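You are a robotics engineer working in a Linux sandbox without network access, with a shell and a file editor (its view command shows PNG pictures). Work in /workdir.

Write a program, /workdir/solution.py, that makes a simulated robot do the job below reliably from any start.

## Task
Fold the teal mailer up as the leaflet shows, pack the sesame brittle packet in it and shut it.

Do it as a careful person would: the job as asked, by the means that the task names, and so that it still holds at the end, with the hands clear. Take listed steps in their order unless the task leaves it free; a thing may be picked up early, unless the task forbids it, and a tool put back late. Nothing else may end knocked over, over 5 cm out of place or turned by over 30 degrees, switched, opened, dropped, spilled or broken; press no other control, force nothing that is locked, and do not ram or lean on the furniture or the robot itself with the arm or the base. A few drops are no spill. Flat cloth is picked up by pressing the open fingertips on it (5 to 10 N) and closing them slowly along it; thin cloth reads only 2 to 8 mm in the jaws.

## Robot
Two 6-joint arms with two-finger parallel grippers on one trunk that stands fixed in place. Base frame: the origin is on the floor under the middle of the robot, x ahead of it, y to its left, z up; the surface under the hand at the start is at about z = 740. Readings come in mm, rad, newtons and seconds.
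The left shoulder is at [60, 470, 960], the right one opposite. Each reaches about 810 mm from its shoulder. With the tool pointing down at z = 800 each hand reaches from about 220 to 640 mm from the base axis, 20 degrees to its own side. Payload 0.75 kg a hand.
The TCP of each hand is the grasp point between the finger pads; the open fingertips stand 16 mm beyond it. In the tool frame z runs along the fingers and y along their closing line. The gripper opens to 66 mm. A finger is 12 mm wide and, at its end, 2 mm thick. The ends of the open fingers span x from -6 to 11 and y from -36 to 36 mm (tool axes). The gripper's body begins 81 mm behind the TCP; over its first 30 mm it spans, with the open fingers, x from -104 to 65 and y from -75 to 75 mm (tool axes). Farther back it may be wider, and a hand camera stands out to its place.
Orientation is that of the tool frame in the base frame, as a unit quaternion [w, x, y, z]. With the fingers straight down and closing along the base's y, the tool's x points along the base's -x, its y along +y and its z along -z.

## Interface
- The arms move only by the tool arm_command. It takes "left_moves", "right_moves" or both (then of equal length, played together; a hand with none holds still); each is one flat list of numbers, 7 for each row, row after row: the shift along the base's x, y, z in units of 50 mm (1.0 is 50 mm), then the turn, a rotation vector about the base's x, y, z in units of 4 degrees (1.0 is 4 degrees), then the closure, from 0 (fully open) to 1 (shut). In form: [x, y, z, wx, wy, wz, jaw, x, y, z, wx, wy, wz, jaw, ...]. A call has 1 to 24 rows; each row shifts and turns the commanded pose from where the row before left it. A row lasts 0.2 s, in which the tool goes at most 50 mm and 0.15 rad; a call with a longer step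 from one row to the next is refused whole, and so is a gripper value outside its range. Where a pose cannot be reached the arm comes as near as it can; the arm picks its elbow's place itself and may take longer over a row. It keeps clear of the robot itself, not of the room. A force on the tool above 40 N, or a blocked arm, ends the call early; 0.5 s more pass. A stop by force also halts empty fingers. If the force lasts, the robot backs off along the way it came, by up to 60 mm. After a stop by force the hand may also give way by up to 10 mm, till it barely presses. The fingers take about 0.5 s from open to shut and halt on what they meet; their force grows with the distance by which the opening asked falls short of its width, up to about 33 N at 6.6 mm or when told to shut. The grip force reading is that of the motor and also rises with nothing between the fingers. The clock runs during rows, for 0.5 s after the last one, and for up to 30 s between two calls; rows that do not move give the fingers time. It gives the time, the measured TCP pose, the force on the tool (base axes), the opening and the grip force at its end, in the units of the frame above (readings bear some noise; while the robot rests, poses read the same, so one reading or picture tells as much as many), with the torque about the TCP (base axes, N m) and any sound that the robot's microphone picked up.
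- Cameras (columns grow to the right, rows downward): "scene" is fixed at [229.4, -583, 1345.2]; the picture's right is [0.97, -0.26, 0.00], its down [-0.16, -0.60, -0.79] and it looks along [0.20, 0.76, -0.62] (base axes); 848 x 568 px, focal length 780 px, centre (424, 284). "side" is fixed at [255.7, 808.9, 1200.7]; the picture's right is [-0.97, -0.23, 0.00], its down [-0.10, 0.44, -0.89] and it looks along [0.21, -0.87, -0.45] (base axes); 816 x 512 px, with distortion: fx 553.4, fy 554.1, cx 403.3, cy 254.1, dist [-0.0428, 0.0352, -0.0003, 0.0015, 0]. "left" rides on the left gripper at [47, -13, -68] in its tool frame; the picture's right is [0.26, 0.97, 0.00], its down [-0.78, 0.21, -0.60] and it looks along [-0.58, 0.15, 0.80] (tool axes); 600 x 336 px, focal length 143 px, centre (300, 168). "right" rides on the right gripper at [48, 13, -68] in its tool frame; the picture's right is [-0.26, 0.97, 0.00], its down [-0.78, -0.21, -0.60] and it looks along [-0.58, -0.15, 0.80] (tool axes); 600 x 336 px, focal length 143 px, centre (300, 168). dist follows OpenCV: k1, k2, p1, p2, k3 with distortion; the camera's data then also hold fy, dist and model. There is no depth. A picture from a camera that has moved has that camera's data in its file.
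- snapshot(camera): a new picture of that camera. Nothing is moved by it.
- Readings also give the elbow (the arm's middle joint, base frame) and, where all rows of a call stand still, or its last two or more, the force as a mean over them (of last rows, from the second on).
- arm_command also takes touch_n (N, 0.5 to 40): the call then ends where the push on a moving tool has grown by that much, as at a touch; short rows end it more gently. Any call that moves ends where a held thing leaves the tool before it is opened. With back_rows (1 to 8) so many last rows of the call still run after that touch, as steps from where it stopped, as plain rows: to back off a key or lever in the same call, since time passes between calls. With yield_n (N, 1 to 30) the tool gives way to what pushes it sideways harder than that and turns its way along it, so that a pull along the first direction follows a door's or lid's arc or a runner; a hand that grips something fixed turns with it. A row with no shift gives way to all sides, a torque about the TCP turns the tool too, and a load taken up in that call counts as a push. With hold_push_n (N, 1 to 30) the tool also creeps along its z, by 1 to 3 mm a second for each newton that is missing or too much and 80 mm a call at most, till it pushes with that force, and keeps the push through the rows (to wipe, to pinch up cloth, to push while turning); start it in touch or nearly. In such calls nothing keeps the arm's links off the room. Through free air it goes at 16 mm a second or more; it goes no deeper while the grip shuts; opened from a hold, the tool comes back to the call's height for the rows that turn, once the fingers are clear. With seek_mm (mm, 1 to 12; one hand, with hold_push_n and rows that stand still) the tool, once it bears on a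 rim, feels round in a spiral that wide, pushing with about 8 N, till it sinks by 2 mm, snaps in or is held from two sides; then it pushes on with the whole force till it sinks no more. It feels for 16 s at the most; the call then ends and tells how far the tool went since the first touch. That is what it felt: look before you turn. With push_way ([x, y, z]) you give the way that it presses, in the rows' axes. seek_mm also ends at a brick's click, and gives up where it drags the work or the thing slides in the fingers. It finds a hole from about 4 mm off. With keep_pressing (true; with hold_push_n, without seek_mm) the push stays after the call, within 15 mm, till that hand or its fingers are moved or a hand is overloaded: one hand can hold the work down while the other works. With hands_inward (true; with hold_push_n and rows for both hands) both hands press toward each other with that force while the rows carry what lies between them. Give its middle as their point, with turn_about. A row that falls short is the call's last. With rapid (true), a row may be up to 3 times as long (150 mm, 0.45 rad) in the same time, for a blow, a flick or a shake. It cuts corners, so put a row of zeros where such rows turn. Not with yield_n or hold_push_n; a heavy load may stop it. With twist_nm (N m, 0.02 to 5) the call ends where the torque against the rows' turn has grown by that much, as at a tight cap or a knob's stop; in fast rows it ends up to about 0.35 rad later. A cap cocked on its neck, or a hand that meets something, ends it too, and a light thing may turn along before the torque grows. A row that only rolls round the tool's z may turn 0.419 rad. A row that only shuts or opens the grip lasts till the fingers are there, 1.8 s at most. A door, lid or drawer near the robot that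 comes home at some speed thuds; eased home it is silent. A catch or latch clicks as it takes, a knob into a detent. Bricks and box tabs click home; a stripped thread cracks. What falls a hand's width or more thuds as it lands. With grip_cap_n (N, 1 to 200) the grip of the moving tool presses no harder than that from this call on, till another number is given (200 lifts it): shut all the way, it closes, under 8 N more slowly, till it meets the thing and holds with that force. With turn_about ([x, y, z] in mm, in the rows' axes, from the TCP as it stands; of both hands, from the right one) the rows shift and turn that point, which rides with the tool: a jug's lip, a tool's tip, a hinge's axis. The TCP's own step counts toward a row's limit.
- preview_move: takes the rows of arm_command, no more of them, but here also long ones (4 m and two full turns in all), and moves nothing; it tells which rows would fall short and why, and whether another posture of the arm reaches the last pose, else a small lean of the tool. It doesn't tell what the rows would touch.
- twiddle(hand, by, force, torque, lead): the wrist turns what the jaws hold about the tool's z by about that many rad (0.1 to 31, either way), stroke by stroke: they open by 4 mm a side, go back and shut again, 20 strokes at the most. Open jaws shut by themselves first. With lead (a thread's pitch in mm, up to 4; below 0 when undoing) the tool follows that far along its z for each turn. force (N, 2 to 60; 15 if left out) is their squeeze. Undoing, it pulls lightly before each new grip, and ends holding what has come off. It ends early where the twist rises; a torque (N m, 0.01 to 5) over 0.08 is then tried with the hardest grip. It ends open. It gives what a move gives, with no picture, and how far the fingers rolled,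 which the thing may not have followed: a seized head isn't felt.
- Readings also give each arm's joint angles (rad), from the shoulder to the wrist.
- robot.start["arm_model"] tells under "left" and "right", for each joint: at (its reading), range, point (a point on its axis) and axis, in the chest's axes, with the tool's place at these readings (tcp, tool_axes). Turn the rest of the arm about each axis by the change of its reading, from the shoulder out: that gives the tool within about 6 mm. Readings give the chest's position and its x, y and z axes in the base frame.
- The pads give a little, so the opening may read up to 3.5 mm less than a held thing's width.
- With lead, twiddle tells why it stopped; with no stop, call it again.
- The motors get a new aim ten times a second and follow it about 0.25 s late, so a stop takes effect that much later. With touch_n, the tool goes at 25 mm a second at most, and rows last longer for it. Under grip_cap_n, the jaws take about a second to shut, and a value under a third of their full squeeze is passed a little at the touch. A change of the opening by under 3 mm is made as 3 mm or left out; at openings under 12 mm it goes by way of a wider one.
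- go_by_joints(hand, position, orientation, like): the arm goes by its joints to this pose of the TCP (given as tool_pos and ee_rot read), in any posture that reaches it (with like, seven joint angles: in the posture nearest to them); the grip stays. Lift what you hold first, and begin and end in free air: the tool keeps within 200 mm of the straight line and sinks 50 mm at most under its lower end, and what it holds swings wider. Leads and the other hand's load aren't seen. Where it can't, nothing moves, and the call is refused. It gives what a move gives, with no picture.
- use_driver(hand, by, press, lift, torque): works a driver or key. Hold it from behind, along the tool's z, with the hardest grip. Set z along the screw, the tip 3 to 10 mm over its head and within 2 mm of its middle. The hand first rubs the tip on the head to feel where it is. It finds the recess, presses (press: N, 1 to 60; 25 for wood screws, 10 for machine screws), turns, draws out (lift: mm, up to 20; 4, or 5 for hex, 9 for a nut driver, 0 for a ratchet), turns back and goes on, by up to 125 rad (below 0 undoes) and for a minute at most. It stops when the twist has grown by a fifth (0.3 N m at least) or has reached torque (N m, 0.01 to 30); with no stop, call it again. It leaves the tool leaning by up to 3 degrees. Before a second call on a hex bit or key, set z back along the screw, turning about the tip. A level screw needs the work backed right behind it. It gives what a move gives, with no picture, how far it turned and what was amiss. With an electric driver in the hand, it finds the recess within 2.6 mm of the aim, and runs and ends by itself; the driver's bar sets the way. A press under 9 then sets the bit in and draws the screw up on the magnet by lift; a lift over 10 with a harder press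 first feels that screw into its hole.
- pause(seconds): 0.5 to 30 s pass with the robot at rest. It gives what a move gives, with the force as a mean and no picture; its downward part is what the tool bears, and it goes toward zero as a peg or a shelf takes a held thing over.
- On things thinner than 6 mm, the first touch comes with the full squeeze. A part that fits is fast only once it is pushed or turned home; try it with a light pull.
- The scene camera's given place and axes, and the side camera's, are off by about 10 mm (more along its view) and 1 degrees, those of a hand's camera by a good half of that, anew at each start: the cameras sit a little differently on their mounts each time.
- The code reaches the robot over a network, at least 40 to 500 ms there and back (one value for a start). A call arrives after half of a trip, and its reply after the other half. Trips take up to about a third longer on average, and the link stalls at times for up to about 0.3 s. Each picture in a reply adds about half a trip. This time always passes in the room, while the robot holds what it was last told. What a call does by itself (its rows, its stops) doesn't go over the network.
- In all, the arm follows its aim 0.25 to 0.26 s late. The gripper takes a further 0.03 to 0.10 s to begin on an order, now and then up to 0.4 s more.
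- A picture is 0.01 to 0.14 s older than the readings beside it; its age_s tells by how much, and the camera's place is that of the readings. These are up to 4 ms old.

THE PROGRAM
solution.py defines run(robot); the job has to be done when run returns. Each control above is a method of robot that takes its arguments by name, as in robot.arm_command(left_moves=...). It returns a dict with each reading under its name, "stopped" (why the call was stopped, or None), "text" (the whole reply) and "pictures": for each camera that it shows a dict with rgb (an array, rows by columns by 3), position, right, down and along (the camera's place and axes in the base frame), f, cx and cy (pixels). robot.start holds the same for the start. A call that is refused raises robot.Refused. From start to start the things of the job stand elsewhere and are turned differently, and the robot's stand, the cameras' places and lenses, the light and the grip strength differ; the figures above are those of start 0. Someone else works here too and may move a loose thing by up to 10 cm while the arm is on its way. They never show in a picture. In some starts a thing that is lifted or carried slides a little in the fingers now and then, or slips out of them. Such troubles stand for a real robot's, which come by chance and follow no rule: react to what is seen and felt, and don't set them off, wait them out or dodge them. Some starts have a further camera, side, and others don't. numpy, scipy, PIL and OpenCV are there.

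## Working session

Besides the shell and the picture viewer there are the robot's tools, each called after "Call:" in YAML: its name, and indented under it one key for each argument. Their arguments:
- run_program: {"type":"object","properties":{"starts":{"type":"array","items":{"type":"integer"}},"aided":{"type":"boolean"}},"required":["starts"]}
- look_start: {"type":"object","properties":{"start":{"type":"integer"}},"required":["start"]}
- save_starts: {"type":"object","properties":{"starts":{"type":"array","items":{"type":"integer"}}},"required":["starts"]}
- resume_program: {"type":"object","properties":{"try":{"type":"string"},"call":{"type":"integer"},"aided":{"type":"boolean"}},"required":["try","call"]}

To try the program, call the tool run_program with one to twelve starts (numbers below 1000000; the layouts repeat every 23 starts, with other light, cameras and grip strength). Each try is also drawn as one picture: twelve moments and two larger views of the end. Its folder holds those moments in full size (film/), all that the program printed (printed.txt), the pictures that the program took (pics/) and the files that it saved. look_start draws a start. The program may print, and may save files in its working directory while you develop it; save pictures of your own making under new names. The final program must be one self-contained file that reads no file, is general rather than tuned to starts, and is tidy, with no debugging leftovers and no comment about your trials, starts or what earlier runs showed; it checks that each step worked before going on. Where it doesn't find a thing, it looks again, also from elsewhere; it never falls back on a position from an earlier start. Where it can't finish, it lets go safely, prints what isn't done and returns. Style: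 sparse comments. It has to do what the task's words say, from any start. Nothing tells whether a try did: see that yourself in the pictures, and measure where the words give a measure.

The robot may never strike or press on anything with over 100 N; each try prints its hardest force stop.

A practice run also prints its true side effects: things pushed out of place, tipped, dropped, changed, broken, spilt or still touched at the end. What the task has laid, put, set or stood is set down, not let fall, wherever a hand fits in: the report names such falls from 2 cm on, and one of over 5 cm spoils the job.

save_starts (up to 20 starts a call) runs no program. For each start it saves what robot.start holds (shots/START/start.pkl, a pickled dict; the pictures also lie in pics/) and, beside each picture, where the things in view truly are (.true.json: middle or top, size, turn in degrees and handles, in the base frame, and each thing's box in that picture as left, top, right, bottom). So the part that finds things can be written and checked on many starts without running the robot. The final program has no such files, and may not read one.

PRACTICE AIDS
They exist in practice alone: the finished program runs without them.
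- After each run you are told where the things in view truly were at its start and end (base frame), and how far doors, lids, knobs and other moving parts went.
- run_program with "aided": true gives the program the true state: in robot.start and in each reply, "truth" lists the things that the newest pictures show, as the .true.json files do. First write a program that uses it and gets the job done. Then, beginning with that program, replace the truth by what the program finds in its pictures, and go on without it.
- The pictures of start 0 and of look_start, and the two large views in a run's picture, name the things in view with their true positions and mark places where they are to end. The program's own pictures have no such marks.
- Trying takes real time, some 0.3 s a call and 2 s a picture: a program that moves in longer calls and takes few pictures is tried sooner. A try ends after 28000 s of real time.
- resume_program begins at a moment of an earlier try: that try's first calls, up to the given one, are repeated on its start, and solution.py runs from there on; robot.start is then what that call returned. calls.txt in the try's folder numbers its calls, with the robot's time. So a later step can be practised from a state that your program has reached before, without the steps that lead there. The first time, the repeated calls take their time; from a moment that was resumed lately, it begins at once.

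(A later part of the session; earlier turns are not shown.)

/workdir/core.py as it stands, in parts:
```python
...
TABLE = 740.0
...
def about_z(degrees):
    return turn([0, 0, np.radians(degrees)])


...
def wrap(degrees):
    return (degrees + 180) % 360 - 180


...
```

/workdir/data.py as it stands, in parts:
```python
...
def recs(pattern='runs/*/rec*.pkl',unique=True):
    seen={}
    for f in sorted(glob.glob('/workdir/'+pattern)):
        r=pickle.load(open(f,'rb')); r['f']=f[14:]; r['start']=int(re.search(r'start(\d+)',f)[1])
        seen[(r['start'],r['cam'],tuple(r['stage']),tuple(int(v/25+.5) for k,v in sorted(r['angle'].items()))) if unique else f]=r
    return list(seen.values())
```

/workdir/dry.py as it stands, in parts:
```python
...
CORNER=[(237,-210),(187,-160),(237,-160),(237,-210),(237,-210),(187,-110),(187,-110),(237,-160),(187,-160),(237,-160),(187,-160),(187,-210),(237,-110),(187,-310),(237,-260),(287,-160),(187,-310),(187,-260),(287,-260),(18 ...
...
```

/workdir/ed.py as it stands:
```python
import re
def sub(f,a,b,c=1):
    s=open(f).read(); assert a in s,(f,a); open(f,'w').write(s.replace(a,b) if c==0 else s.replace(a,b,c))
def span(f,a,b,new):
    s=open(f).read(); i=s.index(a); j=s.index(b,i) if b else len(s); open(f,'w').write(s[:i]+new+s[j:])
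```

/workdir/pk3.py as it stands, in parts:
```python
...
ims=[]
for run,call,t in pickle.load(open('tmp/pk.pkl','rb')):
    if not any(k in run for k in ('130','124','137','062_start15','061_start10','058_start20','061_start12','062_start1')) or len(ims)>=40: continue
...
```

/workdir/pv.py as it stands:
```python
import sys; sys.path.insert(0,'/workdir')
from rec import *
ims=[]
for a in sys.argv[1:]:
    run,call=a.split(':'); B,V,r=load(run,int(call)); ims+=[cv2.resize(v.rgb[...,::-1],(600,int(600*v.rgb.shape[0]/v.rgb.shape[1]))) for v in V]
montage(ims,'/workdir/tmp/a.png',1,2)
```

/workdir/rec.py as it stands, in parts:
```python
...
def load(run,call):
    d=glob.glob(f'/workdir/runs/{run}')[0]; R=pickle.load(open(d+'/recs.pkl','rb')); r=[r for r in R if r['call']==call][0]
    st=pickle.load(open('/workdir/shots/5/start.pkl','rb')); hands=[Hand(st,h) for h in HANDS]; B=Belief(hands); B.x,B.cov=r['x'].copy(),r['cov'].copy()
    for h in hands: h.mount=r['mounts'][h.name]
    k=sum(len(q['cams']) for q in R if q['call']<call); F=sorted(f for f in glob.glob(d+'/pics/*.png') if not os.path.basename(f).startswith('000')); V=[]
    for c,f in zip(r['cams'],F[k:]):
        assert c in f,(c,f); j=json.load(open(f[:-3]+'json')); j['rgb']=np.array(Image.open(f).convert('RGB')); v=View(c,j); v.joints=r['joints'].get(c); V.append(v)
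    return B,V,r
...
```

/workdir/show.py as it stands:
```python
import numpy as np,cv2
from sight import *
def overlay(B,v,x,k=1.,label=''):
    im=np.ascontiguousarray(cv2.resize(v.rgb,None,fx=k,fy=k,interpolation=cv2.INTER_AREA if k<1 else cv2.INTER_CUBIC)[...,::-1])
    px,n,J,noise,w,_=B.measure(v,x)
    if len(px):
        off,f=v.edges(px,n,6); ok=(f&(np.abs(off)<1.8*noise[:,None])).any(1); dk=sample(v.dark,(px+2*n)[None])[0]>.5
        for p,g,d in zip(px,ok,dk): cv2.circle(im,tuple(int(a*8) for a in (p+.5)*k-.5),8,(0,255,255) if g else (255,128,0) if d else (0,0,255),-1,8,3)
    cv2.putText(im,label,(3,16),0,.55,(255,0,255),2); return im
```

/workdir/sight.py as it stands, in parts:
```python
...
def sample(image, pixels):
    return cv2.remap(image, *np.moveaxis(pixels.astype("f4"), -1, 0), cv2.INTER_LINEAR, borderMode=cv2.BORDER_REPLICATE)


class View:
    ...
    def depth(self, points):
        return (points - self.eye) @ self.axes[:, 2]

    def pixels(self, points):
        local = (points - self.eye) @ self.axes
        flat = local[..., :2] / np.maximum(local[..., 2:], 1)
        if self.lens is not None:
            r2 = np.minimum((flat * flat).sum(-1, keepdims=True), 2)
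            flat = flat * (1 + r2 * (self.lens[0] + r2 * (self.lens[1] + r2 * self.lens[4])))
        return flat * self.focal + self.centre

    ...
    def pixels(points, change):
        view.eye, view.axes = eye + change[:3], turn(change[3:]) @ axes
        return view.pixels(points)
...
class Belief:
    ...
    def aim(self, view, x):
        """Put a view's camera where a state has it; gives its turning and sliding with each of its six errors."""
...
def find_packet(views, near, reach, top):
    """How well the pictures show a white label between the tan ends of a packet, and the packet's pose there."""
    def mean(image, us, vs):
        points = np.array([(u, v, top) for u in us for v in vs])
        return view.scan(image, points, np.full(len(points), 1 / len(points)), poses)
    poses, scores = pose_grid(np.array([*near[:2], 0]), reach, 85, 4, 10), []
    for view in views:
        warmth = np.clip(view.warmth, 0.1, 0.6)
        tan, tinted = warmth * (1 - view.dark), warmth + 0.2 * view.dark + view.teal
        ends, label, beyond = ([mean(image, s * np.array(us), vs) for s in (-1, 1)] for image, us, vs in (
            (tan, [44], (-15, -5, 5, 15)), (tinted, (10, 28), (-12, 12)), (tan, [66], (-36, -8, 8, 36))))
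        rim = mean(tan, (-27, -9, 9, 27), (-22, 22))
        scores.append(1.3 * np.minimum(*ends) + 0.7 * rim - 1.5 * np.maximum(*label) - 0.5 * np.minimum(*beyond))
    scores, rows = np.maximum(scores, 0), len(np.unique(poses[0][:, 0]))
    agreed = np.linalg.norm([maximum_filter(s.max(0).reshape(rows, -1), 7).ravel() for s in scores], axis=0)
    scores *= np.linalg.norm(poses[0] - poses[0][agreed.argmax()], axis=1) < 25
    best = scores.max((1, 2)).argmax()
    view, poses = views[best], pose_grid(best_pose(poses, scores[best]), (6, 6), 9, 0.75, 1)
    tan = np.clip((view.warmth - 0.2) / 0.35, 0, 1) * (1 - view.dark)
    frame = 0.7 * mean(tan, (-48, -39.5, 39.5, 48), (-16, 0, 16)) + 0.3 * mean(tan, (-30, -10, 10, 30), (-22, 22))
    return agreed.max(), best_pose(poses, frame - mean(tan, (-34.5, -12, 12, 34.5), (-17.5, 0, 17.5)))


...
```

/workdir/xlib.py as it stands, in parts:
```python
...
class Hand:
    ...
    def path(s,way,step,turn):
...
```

View /workdir/tmp/a.png

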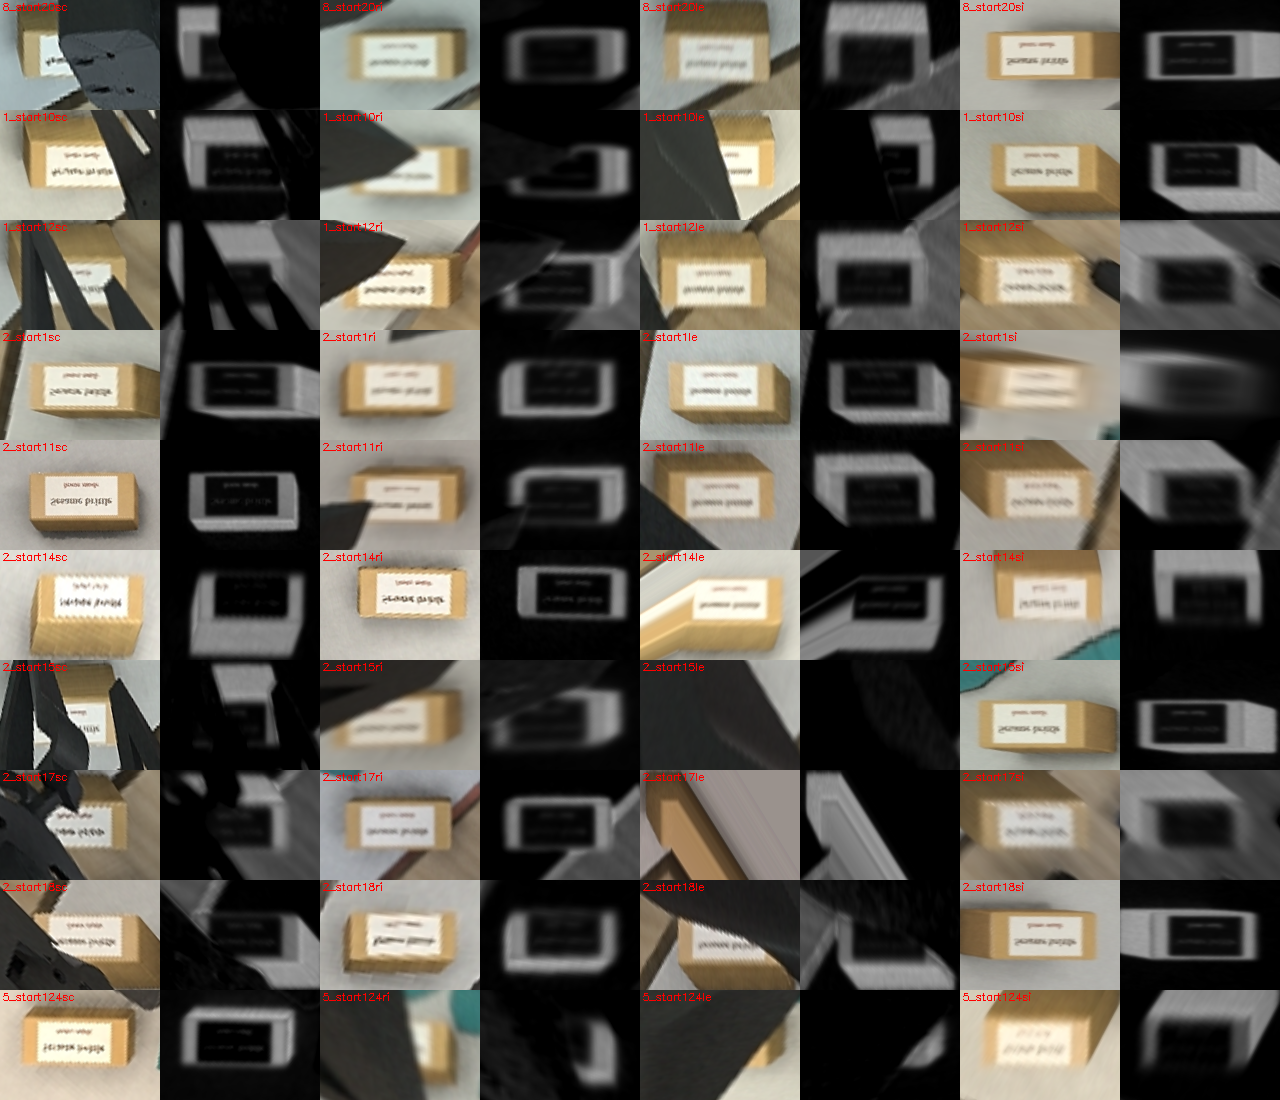

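```bash
cd /workdir && python3 - <<'E'
import pickle
for r in ('065_start120','065_start116'):
    print([q['call'] for q in pickle.load(open(f'runs/{r}/recs.pkl','rb')) if 'see_packet' in q['stage']])
E
python3 pv.py 065_start120:454 065_start120:489 && echo ok
```

```text
[12, 14, 16, 25, 436, 438, 454, 464, 466, 471, 473, 478, 480, 485, 487, 489, 492, 494, 497, 499]
[12, 14, 16, 25, 446, 448, 463]
ok
```

```bash
cd /workdir && python3 pv.py 065_start120:454 065_start120:489 065_start116:463 065_start120:487 && echo ok
```

```text
ok
```

View /workdir/tmp/a.png

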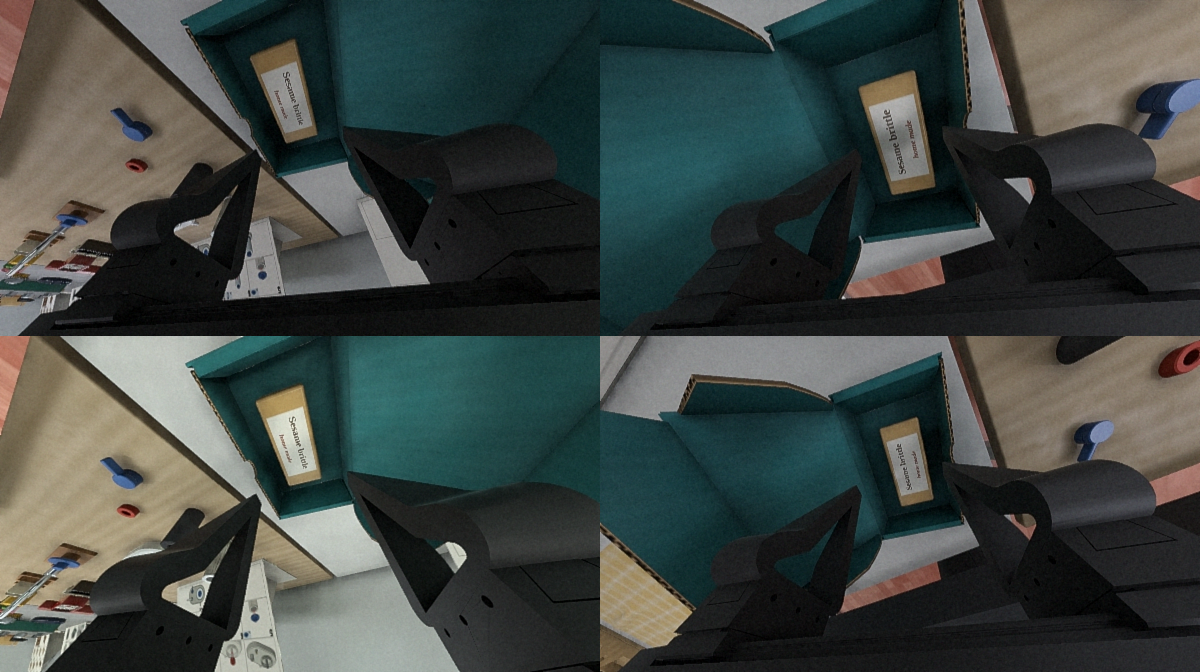

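```bash
cd /workdir && python3 - <<'E'
from ed import *
sub('sight.py','''        warmth = np.clip(view.warmth, 0.1, 0.6)
        tan, tinted = warmth * (1 - view.dark), warmth + 0.2 * view.dark + view.teal
''','''        tan = np.clip(view.warmth, 0.1, 0.6)
        tinted = tan + 0.2 * view.dark + view.teal
''')
sub('sight.py','tan = np.clip((view.warmth - 0.2) / 0.35, 0, 1) * (1 - view.dark)','tan = np.clip((view.warmth - 0.2) / 0.35, 0, 1)')
E
python3 pk4.py | cut -c1-110; cat > pk2.py <<'E'
import sys,pickle,time; sys.path.insert(0,'/workdir')
from rec import *
from dry import CORNER
o=[]
for run,call,t in pickle.load(open('tmp/pk.pkl','rb')):
    B,V,r=load(run,call); [B.aim(v,B.x) for v in V]; x,y=CORNER[int(run.split('start')[1])%23]; t0=time.time()
    s,p=find_packet(V,(x+240,y+190),(220,260),TABLE+26); e=p-t; e[2]=wrap(2*e[2])/2; dt=time.time()-t0
    for v in V:
        v.warmth=v.warmth.copy(); P=np.array([(u,w,z) for u in(-70,70) for w in (-45,45) for z in (-5,40)])@about_z(t[2]).T+[*t[:2],TABLE]
        if v.depth(P).min()>15: cv2.fillConvexPoly(v.warmth,cv2.convexHull(v.pixels(P).astype('i4')),0)
    s2,p2=find_packet(V,(x+240,y+190),(220,260),TABLE+26)
    o.append(f"{run[2:].replace('_start','_')}:{100*s:.0f}/{100*s2:.0f} e{np.abs(e).max():.0f}")
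print(*o,dt,sep='; ')
E
grep -n "^CORNER\|__main__" dry.py | cut -c1-80; python3 pk2.py
```

```text
2_1 t74 t79[0,2,0] p81
2_11 t76 t75[,2,,6,-1] p80 t81 t85 pB73
2_14 t72 t64 p66 t65 t66 pB64
2_15 d75 d74 d78 t79 t79 p83
2_17 t75 t79 p65 t65 t65 pB75
2_18 t77 t74 p69 t67 t65 pB63
2_21 t80 t81 p81 t79 t80 pB82
2_22 d19[,1,,0,-2] d59 t78 t74 p81
2_3 t75 t73 p77 t78 t81 pB77
2_4 t72 t?27[-80,-28,-79] t22[-89,-21,,24] t73 t78 p72 t69 t78 pB79
2_6 t80[0,2,0] t70 p84
2_8 t73 t83 p82
5_115 t74 t79 p66 t67 t81 pB64
5_116 t75 t75 p80 t78 t80 pB53
5_119 t60 t53 p72 t69 t73 pB78
5_120 t71 t70 p79 t79 t77 pB?27[-2,-3,,2] d?3[-109,,-13,,-14] d?3[-105,,,31,,-14] d?4[-105,,,23,,-14] t68
5_121 t85 t77 p86 t79 t81 pB73
5_123 t77 t84 p77 t79 t82 pB68
5_124 d?15[-53,-40,,-1] d?15[-53,-40,,-1] d?15[-54,-40,,-2] d?15[-53,-40,,-2] d?16[-50,-41,,-1] d?15[-53,-40,,
5_128 t74 t79 pB79
5_130
5_134 t82 t76 pB63
5_135 t76 t74 p80 t77 t76 pB75
5_137 d?15[-2,,2,36] d?16[-2,,3,36] d?15[-2,,3,36] d?15[-2,,2,36] d?15[-1,,3,36] d?15[-2,,3,36] d?16[-48,-47,,
4:CORNER=[(237,-210),(187,-160),(237,-160),(237,-210),(237,-210),(187,-110),(187
69:if __name__=='__main__':
6_19:95/23 e6; 7_13:104/28 e3; 7_19:95/24 e6; 7_5:123/30 e2; 8_19:94/23 e6; 8_20:96/24 e2; 8_5:122/30 e2; 1_0:108/35 e8; 1_10:81/23 e2; 1_12:80/31 e9; 1_16:112/22 e3; 1_2:118/30 e4; 1_5:123/30 e2; 1_7:128/24 e5; 1_9:52/29 e3; 1_9:92/31 e9; 2_1:97/25 e2; 2_11:108/31 e2; 2_14:117/37 e10; 2_15:75/34 e14; 2_17:76/27 e2; 2_18:107/33 e4; 2_21:139/28 e3; 2_22:45/26 e4; 2_22:80/26 e6; 2_3:98/35 e2; 2_4:155/35 e8; 2_6:130/28 e3; 2_8:147/26 e6; 5_115:110/30 e8; 5_116:99/28 e1; 5_119:131/41 e8; 5_120:130/26 e3; 5_121:132/27 e4; 5_123:153/33 e6; 5_124:83/30 e7; 5_128:109/25 e2; 5_130:62/28 e10; 5_134:122/28 e4; 5_135:139/28 e2; 5_137:83/27 e4; 1.1292269229888916
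```

```bash
cd /workdir && python3 - <<'E'
from rec import *
np.set_printoptions(precision=2)
for run,call in (('065_start120',454),('065_start120',489),('065_start116',463),('065_start119',16)):
    B,V,r=load(run,call); v=V[0]; B.aim(v,B.x); s,p=find_packet(V,r['pose'] if call>100 else (v.eye[0],v.eye[1],0),(110,110),TABLE+28.7)
    f=lambda im,P: sample(im,v.pixels(np.array([(*q,28.7) for q in P])@about_z(p[2]).T+[*p[:2],TABLE])[None])[0]
    P=[(-44,0),(44,0),(0,22),(0,-22),(-28,12),(28,-12),(66,0)]
    print(run,s,p,'warm',f(v.warmth,P),'dark',f(v.dark,P),'light',f(v.light,P).round(),np.percentile(v.light,92))
E
```

```text
065_start120 0.2720655040815473 [372.    -0.75 -14.  ] warm [ 0.44  0.25  0.25  0.2  -0.15 -0.16 -1.14] dark [0. 0. 0. 0. 0. 0. 0.] light [106. 106.  74. 101. 156. 141.  23.] 141.3969
065_start120 0.5917464805766941 [371.25   0.   -15.  ] warm [ 0.49  0.43  0.32  0.34 -0.1  -0.09 -0.71] dark [0. 0. 0. 0. 0. 0. 0.] light [104. 138.  62. 107. 131. 170.  53.] 134.8248
065_start116 0.5001844674348831 [371.75 -25.5  -16.  ] warm [ 0.56  0.38  0.41  0.36  0.   -0.02 -0.92] dark [0. 0. 0. 0. 0. 0. 0.] light [181. 162. 132. 149. 222. 194.  34.] 190.61005Traceback (most recent call last):
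  File "<stdin>", line 4, in <module>
  File "/workdir/rec.py", line 6, in load
    d=glob.glob(f'/workdir/runs/{run}')[0]; R=pickle.load(open(d+'/recs.pkl','rb')); r=[r for r in R if r['call']==call][0]
                                                                                       ~~~~~~~~~~~~~~~~~~~~~~~~~~~~~~~~~^^^
IndexError: list index out of range
```

```bash
cd /workdir && python3 - <<'E'
from ed import *
sub('sight.py','''        tan = np.clip(view.warmth, 0.1, 0.6)
        tinted = tan + 0.2 * view.dark + view.teal
''','''        tan = np.clip(view.warmth, -0.12, 0.6)
        tinted = np.maximum(tan, -0.3 - view.warmth) + 0.2 * view.dark + view.teal
''')
E
python3 pk4.py | cut -c1-90;python3 pk2.py
```

```text
2_1 t86 t88[0,2,0] p92
2_11 t88 t85[,2,,6,-1] p94 t97 t102 pB92
2_14 t86 t79 p81 t79 t78 pB82
2_15 d87 d86 d91 t91 t90 p94
2_17 t91 t96 p79 t78 t79 pB93
2_18 t89 t86 p81 t78 t76 pB81
2_21 t93 t94 p95 t94 t95 pB100
2_22 d27[,1,,0,-2] d71 t91 t89 p96
2_3 t91 t87 p92 t94 t96 pB94
2_4 t85 t?33[-81,-29,-61] t32[-89,-21,,24] t88 t90 p83 t79 t87 pB96
2_6 t90[0,2,0] t80 p93
2_8 t84 t92 p96
5_115 t93 t98 p84 t87 t97 pB85
5_116 t88 t87 p93 t92 t95 pB76
5_119 t74 t66 p83 t79 t83 pB96
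5_120 t87 t85 p94 t96 t95 pB?70[-2,-3,,2] d?6[59,79,16] d?6[59,71,16] d?4[75,83,86] t91
5_121 t93 t88 p94 t93 t96 pB92
5_123 t87 t92 p90 t90 t95 pB91
5_124 d?17[-33,-46,,-1] d?17[-32,-46,,,0] d?17[-34,-46,,,0] d?18[-26,-48,,,0] d?18[-28,-48
5_128 t89 t90 pB95
5_130
5_134 t94 t94 pB80
5_135 t89 t88 p93 t92 t90 pB92
5_137 d?17[-27,-48,,-1] d?17[-26,-48,,-1] d?17[-27,-48,,-1] d?17[-27,-48,,-1] d?17[-24,-48
6_19:117/31 e6; 7_13:121/39 e3; 7_19:118/31 e6; 7_5:140/33 e2; 8_19:117/31 e6; 8_20:115/33 e2; 8_5:141/33 e2; 1_0:127/40 e8; 1_10:98/31 e2; 1_12:91/38 e9; 1_16:137/23 e3; 1_2:140/32 e4; 1_5:140/32 e2; 1_7:145/33 e5; 1_9:61/38 e3; 1_9:105/36 e9; 2_1:115/29 e2; 2_11:125/40 e2; 2_14:143/46 e10; 2_15:89/36 e14; 2_17:90/34 e2; 2_18:124/38 e4; 2_21:157/35 e2; 2_22:54/28 e4; 2_22:95/30 e6; 2_3:120/40 e2; 2_4:177/39 e8; 2_6:152/33 e3; 2_8:171/32 e6; 5_115:139/37 e8; 5_116:122/32 e1; 5_119:153/45 e8; 5_120:149/40 e4; 5_121:150/32 e4; 5_123:174/35 e6; 5_124:101/34 e7; 5_128:130/32 e2; 5_130:80/36 e10; 5_134:152/35 e4; 5_135:152/34 e2; 5_137:98/36 e4; 1.9418878555297852
```

```bash
cd /workdir && sed -n 110,600p steps.py
```

```text
                for hinge in hinges:
                    belief.sweep(views, belief.x.copy(), hinge)
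                other = belief.refine(views, belief.x)
                fit = other if other.score > max(fit.score, first.score + 4) else fit
        self.note("inspect", None, fit)
        if fit.share < 0.5:
            raise Trouble("the mailer cannot be made out")
        belief.adopt(fit)
        self.doubts = {}
        for view in views:
            belief.aim(view, belief.x)
        return views


class Folder(Watcher):
    """The moves of the hands on the mailer; points and axes are in the mailer's frame."""

    HOME = {"left": (330, 270, 990), "right": (330, -230, 990)}
    again = 0

    def way(self, vector):
        return about_z(self.pose[2]) @ np.asarray(vector, float)

    def place(self, point):
        return laid(self.pose, point)

    def local(self, hand):
        return about_z(-self.pose[2]) @ (hand.at() - self.place((0, 0, 0)))

    def axes(self, lean_u, lean_v, camera):
        return self.way(tool_axes(lean_u, lean_v, camera))

    def go(self, hand, *way, **options):
        """Move through waypoints (tip, axes, jaw, push) given in the mailer's frame."""
        def world(point=None, axes=None, jaw=None, push=None):
            return (None if point is None else self.place(point), None if axes is None else self.axes(*axes),
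                    jaw, None if push is None else self.way(push))
        return self.move(hand, *[world(*w) for w in way], **options)

    def enter(self, hand, point, axes, jaw, tip, height=130, via=(0, 0), clear=14):
        """Travel to a place high over a point and come down to just above it."""
        hand.tip, point = tip, np.array(point, float)
        high, pose = np.array([point[0] + via[0], point[1] + via[1], height]), self.pose
        low = np.array([high[0], high[1], min(height, point[2] + clear + 25)])
        self.play({hand: hand.swing(self.place(high), self.axes(*axes), jaw)})
        for way in ((), ((low, axes), (point + [0, 0, clear],))):
            if way:
                self.go(hand, *way, step=25)
            self.look(hand)
            if self.off(pose) > 20:
                raise Trouble("the mailer has moved")

    def leave(self, hand, height=130, via=(0, 0)):
        here = self.local(hand)
        self.go(hand, (here + [0, 0, 4], None, None, (0, 0, 0)), (here + [*via, 25],),
                ((here[0] + via[0], here[1] + via[1], height),), step=30)

    def home(self, *hands):
        for hand in hands:
            hand.tip = TIP
        self.play({h: h.swing(np.array(self.HOME[h.name]), tool_axes(0, 0, 180), 0) for h in hands})

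    def hold(self, hand, point, axes, force=15, **entry):
        self.enter(hand, (*point, 3), axes, 1, TIP, **entry)
        self.go(hand, ((*point, 6),), step=6)
        self.press(hand, force)
        self.note("hold", hand)

    def arc(self, hand, hinge, *stations, step=15, **options):
        """Carry the fingertip round a hinge through stations (angle, radius, lean, force inward, force around)."""
        rows = [np.r_[a, r, hinge.lean(lean), inward, around] for a, r, lean, inward, around in stations]
        rows = rows[:1] + [a + (b - a) * k for a, b in zip(rows, rows[1:])
                           for k in np.linspace(0, 1, int(abs(b[0] - a[0]) / 10) + 2)[1:]]
        return self.go(hand, *[(hinge.at(a, r), lean, None, hinge.force(a, inward, around))
                               for a, r, *lean, inward, around in rows], step=step, **options)

    def find_edge(self, hand, hinge, length, lean, inward, opening=66):
        """Land the open hand's outer finger outside a panel and slide it against the edge; gives its radius."""
        side = np.sign(tool_axes(0, 0, hinge.camera)[:, 1] @ hinge.out)
        outside = hinge.at(0, length + 9)
        self.enter(hand, outside, hinge.lean(lean), 1 - opening / 66, TIP + side * JAW * opening / 66)
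        self.go(hand, (outside + [0, 0, 4],), step=5)
        self.press(hand, 6)
        hinge.point[2] = self.local(hand)[2]
        self.note("landed", hand)
        self.go(hand, (hinge.at(0, length + 5), None, None, hinge.force(0, 3, -4)),
                (hinge.at(0, length), None, None, hinge.force(0, 5, -4)), (None, None, None, hinge.force(0, inward, -3)), step=3)
        self.note("edge", hand)
        return min((self.local(hand) - hinge.point) @ hinge.out, length + 1)

    def peel(self, hand, hinge, length, angle):
        """Raise a flat panel's edge by friction till its crease gives."""
        inward, around = 11 + min(self.again, 2), 2
        r = self.find_edge(hand, hinge, length, 20, inward)
        self.arc(hand, hinge, (4, r, 20, inward, 0.6), (14, r, 20, inward, around), (angle, r, 20, inward, around), step=12)
        self.note("peel", hand)
        self.arc(hand, hinge, (angle * 0.7, r, 20, inward / 2, 0), (angle * 0.45, r, 20, 0, 0),
                 (angle * 0.25, r + 4, 20, 0, 0), (angle * 0.25, r + 18, 20, 0, 0), step=12)
        self.note("peeled", hand)
        return r

    def slip_under(self, hand, hinge, edge, lean, overlap=7, height=2.5):
        self.go(hand, (hinge.at(0, edge + 14) + [0, 0, 8], hinge.lean(lean)), (hinge.at(0, edge + 10) + [0, 0, height],),
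                step=8)
        self.go(hand, (hinge.at(0, edge - overlap) + [0, 0, height],), step=5)
        self.note("under", hand)

    def crease_front(self):
        """Lift the blank by its lid, with the front wall held down, so that lid and front wall stay a little raised."""
        left, right = self.hands
        self.hold(right, (0, -66), (22, -28, 200), 13)
        lid = Hinge((-5, 107, 0), (0, 1, 0), camera=180, aside=(-10, 0))
        r = self.peel(left, lid, 153.3, 32 + 2 * self.again) + 161
        front = Hinge(lid.point - [0, 161, 0], (0, 1, 0), camera=180, aside=(-10, 0))
        self.slip_under(left, front, r, 28)
        self.arc(left, front, (5, r - 14, 28, 0, 1.2), (40, r - 24, 28, 0, 1.2), (75, r - 36, 28, 0, 1.2), step=20)
        self.note("swept", left)
        self.arc(left, front, (70, r - 30, 28, 0, 0), (45, r - 18, 28, 0, 0), step=20)
        self.leave(right, height=110, via=(0, -20))
        self.arc(left, front, (40, r - 18, 28, 0, 0), (5, r - 16, 28, 0, 0), (4, r + 22, 28, 0, 0), step=20)
        self.leave(left, height=100)
        self.go(right, ((60, -140, 120),))
        self.expect({"front": 24, "lid": 10}, 5)

    def raise_front(self):
        left, right = self.hands
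        self.hold(left, (-10, -12), (-30, 35, -130), 15, height=80)
        hinge = Hinge((35, -54, 0), (0, -1, 0), camera=180, aside=(22, 0))
        r = self.find_edge(right, hinge, 46, 24, 4, opening=33)
        self.arc(right, hinge, (10, r, 24, 5, 3), (30, min(r + 3, 45), 24, 5, 7), (55, 41, 24, 1, 8), (90, 42, 24, 0, 8),
                 (115, 44, 24, 2, 8), (133, 42, 24, 3, 9))
        self.robot.pause(seconds=10)
        self.note("front over", right)
        self.arc(right, hinge, (128, 42, 24, 0, 0), (75, 45, 24, 0, 0), (65, 80, 24, 0, 0))
        self.leave(left, height=80, via=(-15, 25))
        self.go(right, ((120, -90, 110),))
        self.expect({"front": 82})

    def hold_flap(self):
        self.hold(self.right, (133, -30), (31, -24, -140), 13, height=80, via=(15, -5))

    def raise_back(self):
        left, right = self.hands
        self.hold_flap()
        hinge, r = Hinge((-15, 54, 0), (0, 1, 0), camera=180, aside=(-10, 0)), 203
        self.enter(left, hinge.at(0, r + 14), hinge.lean(32), 0, TIP + JAW * np.sign(tool_axes(0, 0, 180)[1, 1]))
        self.slip_under(left, hinge, r, 32)
        self.arc(left, hinge, (10, r - 10, 32, 0, 1.8), (60, r - 14, 32, 0, 1.8), (140, r - 16, 32, 0, 1.8), step=20)
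        self.note("back 140", left)
        self.arc(left, hinge, (130, r - 16, 32, 0, 0), (66, r - 14, 32, 0, 0), (58, r + 22, 32, 0, 0), (48, r + 22, 32, 0, 0), step=20)
        self.note("back free", left)

    def come_behind(self):
        self.hold_flap()
        hinge = Hinge((-15, 54, 0), (0, 1, 0), camera=180, aside=(-10, 0))
        self.enter(self.left, hinge.at(30, 240), hinge.lean(44), 1, TIP, height=170)

    def overfold_back(self):
        """Lead the lid forward with the upper finger till the lower one lies on the back wall, and press that down."""
        left, right = self.hands
        hinge, left.tip = Hinge((0, 54, 0), (0, 1, 0), camera=180, aside=(-10, 0)), TIP

        def finger(angle, radius, opening, inward=0, around=0):
            return (hinge.at(angle, radius) + hinge.along(136) * opening / 2, hinge.lean(44), 1 - abs(opening) / 66,
                    hinge.force(angle, inward, around))
        self.go(left, finger(45, 215, -66), finger(45, 106, -66))
        self.go(left, *[finger(angle, 106, -66, 0, around) for angle, around in zip(range(55, 126, 10), np.linspace(0, 4, 8))],
                finger(122, 43, 66, 2, 6), finger(130, 43, 56, 3, 8), step=12)
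        self.note("back 130", left)
        self.go(left, finger(138, 43, 40, 4, 10), finger(144, 43, 20, 5, 12), finger(149, 43, 0, 5, 13.5), step=5)
        self.note("back 149", left)
        self.expect({"back": 147, "lid": 7, "left back ear": -25, "right back ear": -25})
        self.leave(right, height=110, via=(22, -8))
        self.note("alone", left)
        lid = Hinge((35, 8, 6), (0, -1, 0), camera=180, aside=(15, 0))
        self.enter(right, lid.at(19, 178), lid.lean(8), 1, TIP, height=140)
        self.arc(right, lid, (19, 178, 8, 0, 0), (24, 156, 8, 2, 2), (50, 152, 14, 1, 2.3), (86, 150, 24, 0, 2.3))
        self.note("lid back", right)
        self.robot.pause(seconds=5)
        self.arc(right, lid, (80, 150, 22, 0, 0), (45, 160, 12, 0, 0), (45, 195, 8, 0, 0))
        self.go(right, ((150, -90, 120),))
        self.note("lid free", left)
        self.expect({"back": 150, "lid": -30, "left back ear": -38, "right back ear": -38, "front": 81}, 9)
        self.belief.loosen(4)
        self.hold_flap()
        self.go(left, finger(138, 43, 30, 3, 7), finger(120, 43, 66, 3, 3), finger(95, 45, 66, 1, 0), finger(60, 55, 66), finger(35, 110, 0),
                finger(35, 170, 0), finger(45, 250, 0), step=12)
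        self.note("back rest", left)
        self.expect({"back": 88, "lid": -26, "left back ear": -25, "right back ear": -25}, 9)
        self.leave(right, height=110, via=(22, -8))
        self.go(left, ((-40, 200, 260),))
        self.home(left)

    def wall(self, name, height):
        """Where the front or back wall stands at a height, along the box's width."""
        return (54 + height / np.tan(np.radians(self.angle(name)))) * (1 if name == "back" else -1)

    def side_of(self, hand):
        return 1 if hand is self.right else -1

    def pinch_front(self, hand, off_middle, lean):
        """Take the front wall between the fingers; once the wings are folded, only its middle is free."""
        s, height, via = self.side_of(hand), 37, -4
        if self.angle(hand.name + " wing") > 40:
            off_middle, lean, height, via = -8, 10, 29, -25
        self.enter(hand, (off_middle * s, self.wall("front", height), height), (lean * s, 0, -90 - 90 * s), 0.4, TIP,
                   height=120, clear=67 - height, via=(0, via))
        self.go(hand, ((off_middle * s, self.wall("front", height), height),), (None, None, 1), (), (), step=8)
        self.belief.loosen(2)

    def clamp(self, hand):
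        self.pinch_front(hand, 35, 28)
        self.bear(hand, hand.at(), DOWN * 11)
        self.belief.expect("front", max(self.angle("front"), 89), 3)
        self.note("clamped", hand)

    def unclamp(self, hand):
        here = self.local(hand)
        self.go(hand, (None, None, None, (0, 0, 0)), (None, None, 0.5), (), ((*here[:2], 72),), ((here[0], -85, 85),),
                ((here[0] + 50 * self.side_of(hand), -80, 130),))
        self.belief.expect("front", self.angle("front") - 3, 5)
        self.belief.loosen(2)

    def fold_ear(self, hand, name):
        s, back = self.side_of(hand), name == "back"
        hinge = Hinge((82.4 * s, self.wall(name, 30), 24), (s, 0, 0), (0, -1 if back else 1, 0))
        if back:
            way = [(-52, 54, 48, -10, 20), (-30, 42, 48, -10, 25), (0, 42, 40, -8, 35), (30, 42, 30, -10, 45),
                   (65, 42, 20, -10, 55), (100, 40, 18, -12, 62), (125, 40, 12, -20, 70), (144, 38, 12, -22, 70)]
        else:
            way = [(-35, 42, 18, -5, 82), (45, 40, 18, -5, 82), (120, 38, 18, -5, 82), (135, 38, 15, -2, 82)]
        way = [(a, r, (s * u, v, -90 - camera * s), 0, 2.5 * (a > 0)) for a, r, u, v, camera in way]
        self.enter(hand, hinge.at(*way[0][:2]), way[0][2], 1, TIP, height=110, via=(25 * s, 0))
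        self.arc(hand, hinge, *way, step=12)
        self.robot.pause(seconds=4)
        self.note("ear over", hand)
        lean = way[-2][2]
        self.go(hand, *[(hinge.at(a, r) + [0, 0, z], lean, None, (0, 0, 0))
                        for a, r, z in ((128, 40, 0), (105, 44, 3), (88, 50, 14), (85, 54, 40))], step=12)
        self.go(hand, ((130 * s, -20, 110),))
        self.note("ear free", hand)
        self.expect({f"{hand.name} {name} ear": 88})
        self.belief.expect("back", self.angle("back") - 3 * back, 4)

    def seat_ear(self, hand):
        """Press the back ear down onto the bottom, which draws the back wall upright."""
        s = self.side_of(hand)
        point = np.array([82 * s, 18, 38])
        self.enter(hand, point, (8 * s, -20, -90), 0.4, TIP, height=120, clear=32, via=(0, -15))
        self.go(hand, (point,), (None, None, 1), (), (), step=8)
        self.go(hand, (point - [0, 8, 5], None, None, (0, -5, -5)), step=3)
        self.note("seated", hand)
        self.go(hand, (self.local(hand), None, None, (0, 0, 0)), (None, None, 0.5), (), (point + [0, -12, 45],), ((140 * s, -10, 110),))
        self.belief.expect("back", 88, 3)

    def raise_side(self, hand, holder):
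        """Get a fingertip under the side flap while the other hand lifts the box's front, and raise the flap."""
        s, grip = self.side_of(hand), holder.at()
        foot = Hinge((85.9 * s, -16, 0), (s, 0, 0), camera=-90, aside=(0, 2))
        top = Hinge((82.5 * s, -10, 54), (s, 0, 0), camera=-90, aside=(0, -10))
        self.enter(hand, foot.at(0, 126), foot.lean(26), 1 - 42 / 66, TIP + JAW * 42 / 66 * np.sign(tool_axes(0, 0, -90)[0, 1] * s))
        lift = (18 if self.angle(holder.name + " inner") > 90 else 24) + 2 * self.again
        self.move(holder, (grip, None, None, (0, 0, 0)), (grip - DOWN * lift,), step=6)
        self.note("lifted", holder)
        self.slip_under(hand, foot, 112, 26, 7, 4)
        self.move(holder, (grip - DOWN * 2,), step=6)
        self.press(holder, 11)
        self.note("lowered", holder)
        self.arc(hand, foot, (3, 105, 26, 0, 0.5), (15, 102.5, 26, 1, 2), (27, 99, 26, 1, 2.5), step=10)
        self.note("side 27", hand)
        self.arc(hand, foot, (45, 90, 20, 0, 2.5), (85, 88, 15, 0, 2.5))
        self.note("side 85", hand)
        self.arc(hand, top, (100, 40, 15, 0, 4), (150, 40, 15, 0, 5.5))
        self.note("top 150", hand)
        self.arc(hand, top, (135, 40, 15, 0, 0), (90, 42, 15, 0, 0), (30, 48, 15, 0, 0), (10, 70, 15, 0, 0))
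        self.note("side free", hand)
        self.go(hand, (top.at(10, 70) + [0, 0, 60],))
        self.expect({hand.name + " outer": 47, hand.name + " top": 27})
        self.belief.expect(hand.name + " inner", 4, 3)

    def lock_side(self, hand):
        """Roll the inner wall over with one finger while the other holds the outer wall to the ears, and pinch."""
        s = self.side_of(hand)
        top = Hinge((82 * s, -6, 54), (s, 0, 0), camera=-90, aside=(0, -15))
        hand.tip, way = TIP, []
        for angle, radius, lean, around, outer in ((15, 75, 15, 0, None), (50, 45, 15, 2, None), (90, 38, 15, 3, None), (130, 36, 17, 4, None),
                                                   (163, 35, 20, 5, None), (166, 42, 20, 5, 85), (200, 40, 14, 6, 85),
                                                   (220, 42, 9, 5, 86), (240, 43, 4, 2, 86), (250, 42, 2, 0, 86)):
            inner, (c, sin) = top.at(angle, radius), cos_sin(lean)
            opening = (outer - s * inner[0]) / c if outer else 64
            way.append((inner + opening / 2 * np.array([s * c, 0, -sin]), top.lean(lean), 1 - opening / 66,
                        top.force(angle, 0, around) - top.out * (4 if outer else 0)))
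        if sum(self.angle(hand.name + hinge) for hinge in (" outer", " top", " inner")) > 115:
            # The inner wall already hangs over, so the outer finger has to stand the outer wall up first.
            way[:5] = [(np.array([u * s, -6, 51]), top.lean(22), 0.03, (0, 0, 0)) for u in (145, 120, 100, 80, 62)]
        self.go(hand, (way[0][0] + [0, 0, 55], *way[0][1:]), way[0])
        self.go(hand, *way[1:5], step=12)
        self.note("roll 163", hand)
        self.go(hand, way[5], (), step=5)
        self.note("roll 166", hand)
        self.go(hand, *way[6:8], step=5)
        self.note("roll 220", hand)
        self.go(hand, *way[8:], step=4)
        self.note("roll 255", hand)
        clicks = self.clicks
        for _ in range(2):
            self.go(hand, *[(((86 - max(opening, 8) / 2) * s, -6, z), None, 1 - opening / 66, (-2 * s, 0, 0))
                            for opening, z in ((20, 18), (15, 21), (10, 25), (0, 29))], (), step=3, grip_cap_n=200)
            self.note(f"pinched {hand.opening}", hand)
            self.bear(hand, hand.at(), DOWN * 10)
            self.go(hand, (), (), grip_cap_n=11)
            self.go(hand, (self.local(hand) - [0, 0, 8], None, None, DOWN * 18), step=3)
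            self.note(f"wiped {hand.opening}", hand)
            if self.clicks > clicks:
                break
            self.go(hand, (self.local(hand), None, 1 - 20 / 66, (0, 0, 0)), ())
        self.go(hand, (self.local(hand), None, 0.8, (0, 0, 0)), (None, None, 0.6), (), ((90 * s, -20, 100),), grip_cap_n=200)
        self.note("side done", hand)

    def hold_lid(self, hand):
        """Pinch the lid through its tuck flap, stand it upright and press the box down by it."""
        s = self.side_of(hand)
        lid = Hinge((32 * s, 54, 54.3), (0, 1, 0), camera=-90 - 90 * s, aside=(28 * s, 0))
        rest = 90 + self.angle("lid")
        upright = max(rest, 86)
        self.enter(hand, lid.at(rest, 153), lid.lean(-8), 0, TIP, height=lid.at(rest, 153)[2] + 28, clear=18)
        self.go(hand, (lid.at(rest, 135),), step=12)
        self.arc(hand, lid, (rest, 135, -8, 0, 0), (upright + 8 * (rest < upright), 132, 90 - upright, 0, 0))
        self.go(hand, (lid.at(upright, 125), None, 0.6), (lid.at(upright, 86),), (None, None, 1), (), (), step=10)
        self.note("lid pinched", hand)
        self.press(hand, 14)
        depth = self.local(hand)[2] - 54.3
        self.arc(hand, lid, (upright, depth, 90 - upright, 14, 0), (UPRIGHT, depth, 90 - UPRIGHT, 14, 2), step=6)
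        self.note("lid held", hand)
        self.belief.expect("lid", UPRIGHT - 90, 4)
        self.belief.loosen(3)

    def release_lid(self, hand):
        here = self.local(hand)
        self.go(hand, (here, None, None, (0, 0, 0)), (here + [0, 8, 0], None, 0.3), (), (here + [0, 14, 85],),
                (here + [90 * self.side_of(hand), 0, 95],), step=15)
        self.belief.expect("lid", -4, 6)
        self.belief.loosen(3)

    def fold_wing(self, hand):
        """Lead the wing round with the front finger, then pinch it to the lid against the rear one."""
        s, (c, sin) = self.side_of(hand), cos_sin(UPRIGHT)
        wing = Hinge((74.5 * s, 54 + 70 * c, 54.3 + 70 * sin), (s, 0, 0), (0, -sin, c))
        axes, way = (33 * s, 90 - UPRIGHT, 90 - 90 * s), []
        for angle, radius, around, opening in ((-48, 38, 0, 30), (-15, 28, 1, 30), (20, 27, 3, 45), (55, 28, 5, 55), (90, 29, 7, 55),
                                               (110, 30, 5, 34), (125, 32, 2, 28), (140, 35, 0, 23), (152, 38, 0, 17)):
            way.append((wing.at(angle, radius) - wing.up * opening / 2, axes, 1 - opening / 66, wing.force(angle, 0, around)))
        self.enter(hand, way[0][0], axes, way[0][2], TIP * [0, 1, 1], height=190, clear=32)
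        self.go(hand, way[0], step=12)
        self.go(hand, *way[1:], step=8)
        self.note(f"wing over {hand.opening}", hand)
        self.robot.pause(seconds=4)
        self.go(hand, *[(wing.at(angle, radius) - wing.up * opening / 2, None, 1 - opening / 66, (0, 0, 0))
                        for angle, radius, opening in ((135, 31, 32), (110, 26, 42), (80, 24, 46), (55, 28, 46))], step=10)
        self.go(hand, (self.local(hand) + [60 * s, 0, 60],))
        self.note("wing free", hand)
        self.expect({hand.name + " wing": 92})

    def tilt_lid(self, hand, angle):
        s, here = self.side_of(hand), self.local(hand)
        lid, depth = Hinge((32 * s, 54, 54.3), (0, 1, 0), camera=-90 - 90 * s, aside=(28 * s, 0)), here[2] - 54.3
        self.arc(hand, lid, (UPRIGHT, depth, 90 - UPRIGHT, 14, 0), (angle, depth, 90 - angle, 14, 0), step=6)
        self.belief.expect("lid", angle - 92, 4)
        self.belief.loosen(3)

    def crease_tuck(self, hand, angle):
        """Slide the pinch up to the tuck flap and keep that upright while the lid is laid back."""
        s = self.side_of(hand)
        lid = Hinge((25 * s, 54, 54.3), (0, 1, 0), camera=-90 - 90 * s, aside=(23 * s, 0))

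        def grip(angle, lean, depth=16):
            return lid.at(angle, 104.6) + depth * lid.along(90 - lean), lid.lean(lean)
        self.go(hand, (self.local(hand), None, None, (0, 0, 0)), (None, None, 0.65), (), grip(angle, 90 - angle), (None, None, 1), (), ())
        self.note("tuck pinched", hand)
        for angle, lean in ((65, 0), (50, -11), (35, -20), (20, -24), (10, -24)):
            self.go(hand, (*grip(angle, lean), None, lid.force(angle, 0, -3)), step=8)
            self.note(f"tuck {angle}", hand)
        self.robot.pause(seconds=3)
        self.go(hand, (*grip(25, -22), None, (0, 0, 0)), grip(45, -18), (None, None, 0.2), (), grip(45, -18, 75), step=10)
        self.note("tuck free", hand)
        self.go(hand, ((150 * s, 60, 200),))
        self.expect({"lid": -45, "tuck": 57})

    def raise_lid(self):
        """Push the lid forward from behind, then stand the fingertips against the back wall."""
        hand, rest = self.left, 90 + self.angle("lid")
        lid = Hinge((0, 56, 54.3), (0, 1, 0), camera=180)
        self.enter(hand, lid.at(rest, 82) + [0, 32, -12], lid.lean(54), 1, TIP, height=150, clear=0, via=(0, 35))
        self.arc(hand, lid, (rest - 12, 86, 54, 0, 0), (rest, 82, 54, 0, 1.5), (101, 84, 54, 0, 3.5))
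        self.note("lid forward", hand)
        self.robot.pause(seconds=4)
        self.arc(hand, lid, (99, 84, 54, 0, 0), (68, 75, 54, 0, 0))
        self.go(hand, ((0, 90, 50),))
        self.note("lid free", hand)
        self.expect({"lid": -4, "tuck": self.angle("tuck") - 3})

    def back_up(self):
        """Stand the left fingertips against the back wall."""
        hand, axes = self.left, (0, 54, 180)
        if np.linalg.norm(self.local(hand) - (0, 90, 50)) > 30:
            self.enter(hand, (0, 90, 50), axes, 1, TIP, height=150, clear=0, via=(0, 60))
        self.go(hand, ((0, 70, 42), axes), ((0, 52, 42),), step=5)
        self.note("backed", self.left)

    def shut(self):
        """Lead the lid down by its tuck flap, squeeze that under between both fingers and press the lid home."""
        hand, lean = self.right, -20
        lid = Hinge((0, 54, 54.3), (0, 1, 0), camera=180)
        across = lid.along(-lean)

        def station(angle, tuck, slack, inward=0, around=0, above=0):
            front = lid.at(angle, 104.6) + 28 * lid.along(angle + tuck) + (1.4 + above) * lid.along(angle + tuck - 90)
            normal = lid.along(angle - 90)
            opening = max((1.4 - (front - lid.point) @ normal) / (across @ normal) + slack, 46 if slack > 5 else 0)
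            return front + across * opening / 2, None, 1 - opening / 66, lid.force(angle + 15, inward, around)
        first = station(90 + self.angle("lid"), self.angle("tuck"), 15, above=10)
        self.enter(hand, first[0], lid.lean(lean), first[2], TIP, height=225, clear=10, via=(0, -25))
        rest, tuck = 90 + self.angle("lid"), self.angle("tuck")
        way = ((100, tuck + 6, 15, 1, 1.5), (115, 75, 15, 3, 2), (130, 85, 8, 6, 2.5), (143, 90, 0, 6, 3))
        for point in ((rest, tuck, 15), *(point for point in way if point[0] > rest),
                      (145, 114, -1, 8, 3), (152, 114, -1, 8, 3.5), (160, 112, -1, 8, 4)):
            self.go(hand, station(*point), step=5)
            self.note(f"shut {point[0]:.0f} {hand.opening}", hand)
        rear = self.local(hand) + across * hand.opening / 2
        for point, lean, opening, force in ((rear, -8, 50, 4), ((-12, 79), -8, 60, 4), ((-12, 66), -8, 60, 7), ((-12, 55), -8, 60, 10)):
            self.go(hand, ((0, *point[-2:]) - lid.along(-lean) * opening / 2, lid.lean(lean), 1 - opening / 66, DOWN * force), step=5)
            self.note(f"down", hand)
        self.robot.pause(seconds=10)
        self.note("pressed", hand)
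        self.go(hand, (self.local(hand), None, None, (0, 0, 0)), (self.local(hand) + [0, -20, 80],), step=10)
        self.note("left", hand)
        self.go(self.left, ((0, 80, 50),), ((0, 130, 130),))
        self.robot.pause(seconds=10)
        self.belief.loosen(4)
        self.expect({"lid": 91, "tuck": 88}, 3)

    def slide(self, hand, goal):
        """Slide the box to a pose by the wall that the hand pinches."""
        point, axes = self.local(hand) * [1, 0, 1] + [0, -54, 3], about_z(-self.pose[2]) @ hand.aim()[1]
        poses = between(self.pose, goal, 7)
        self.move(hand, *[(laid(pose, point), about_z(pose[2]) @ axes, None, (0, 0, 0)) for pose in poses], step=12)
        self.belief.x[:3] = goal
        self.belief.loosen(6)
        self.note("slid", hand)

    def carry(self, goal):
        hand = self.right
        self.pinch_front(hand, 15, 20)
        self.slide(hand, goal)
        self.unclamp(hand)

    def drag(self, goal, near_edge):
        """Slide the flat blank to a pose under two fingertips; they creep on it, so they go a quarter farther."""
        poses = between(self.pose, goal, 6, 1.25)
        spots = self.belief.blank.inner_dots
        if self.angle("front") + self.angle("lid") > 4:
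            spots = spots[np.abs(spots[:, 1]) < 32]
        tracks = np.array([laid(pose, spots) for pose in poses])[..., :2]
        middles = np.array([laid(pose, MIDDLE) for pose in poses])[:, None, :2]
        for hand in self.hands:
            aside = ((middles - tracks)[..., 1] * self.side_of(hand)).min(0)
            far = np.linalg.norm(tracks - hand.arm.points[0, :2], axis=2).max(0)
            merit = (np.minimum(aside, 125) - 0.4 * np.abs(tracks[..., 0] - max(390, near_edge + 70)).max(0)
                     - 0.3 * np.maximum(far - 620, 0) - 5 * np.maximum(near_edge + 25 - tracks[..., 0], 0).max(0))
            best = merit.argmax()
            toward = np.r_[unit(hand.arm.points[0, :2] - tracks[:, best].mean(0)), 0]
            ends = [np.r_[point, TABLE + height] for point in tracks[[0, -1], best] for height in (0, 120)]
            lean = max((toward * degrees - [0, 6 * self.side_of(hand), 0] for degrees in range(0, 37, 6)),
                       key=lambda lean: min(10, *(hand.ease(tip, tool_axes(*lean[:2], 180)) for tip in ends)))
            lean = about_z(-self.pose[2]) @ lean
            self.enter(hand, spots[best] + [0, 0, 3], (*lean[:2], 180 - self.pose[2]), 1, TIP, height=80)
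            self.go(hand, (spots[best] + [0, 0, 7],), step=6)
        for hand in self.hands:
            self.press(hand, 7)
        poses, paths = between(self.pose, goal, int(self.off(goal) / 8) + 4, 1.25), {}
        for hand in self.hands:
            track = np.array([laid(pose, self.local(hand)) for pose in poses])
            pulls = [3.5 * unit(d + 1e-6) + DOWN * 7 for d in np.diff(track, axis=0)]
            paths[hand] = hand.line([(p, None, None, f) for p, f in zip(track, pulls[:1] + pulls)], 50)
        self.play(paths)
        self.belief.x[:3] = goal
        self.belief.loosen(10)
        self.note("dragged", hand)
        self.play({h: h.line([(h.at(), None, None, DOWN * 4), (h.at() - DOWN * 8, None, None, (0, 0, 0)), (h.at() - DOWN * 120,)], 20)
                   for h in self.hands})
```

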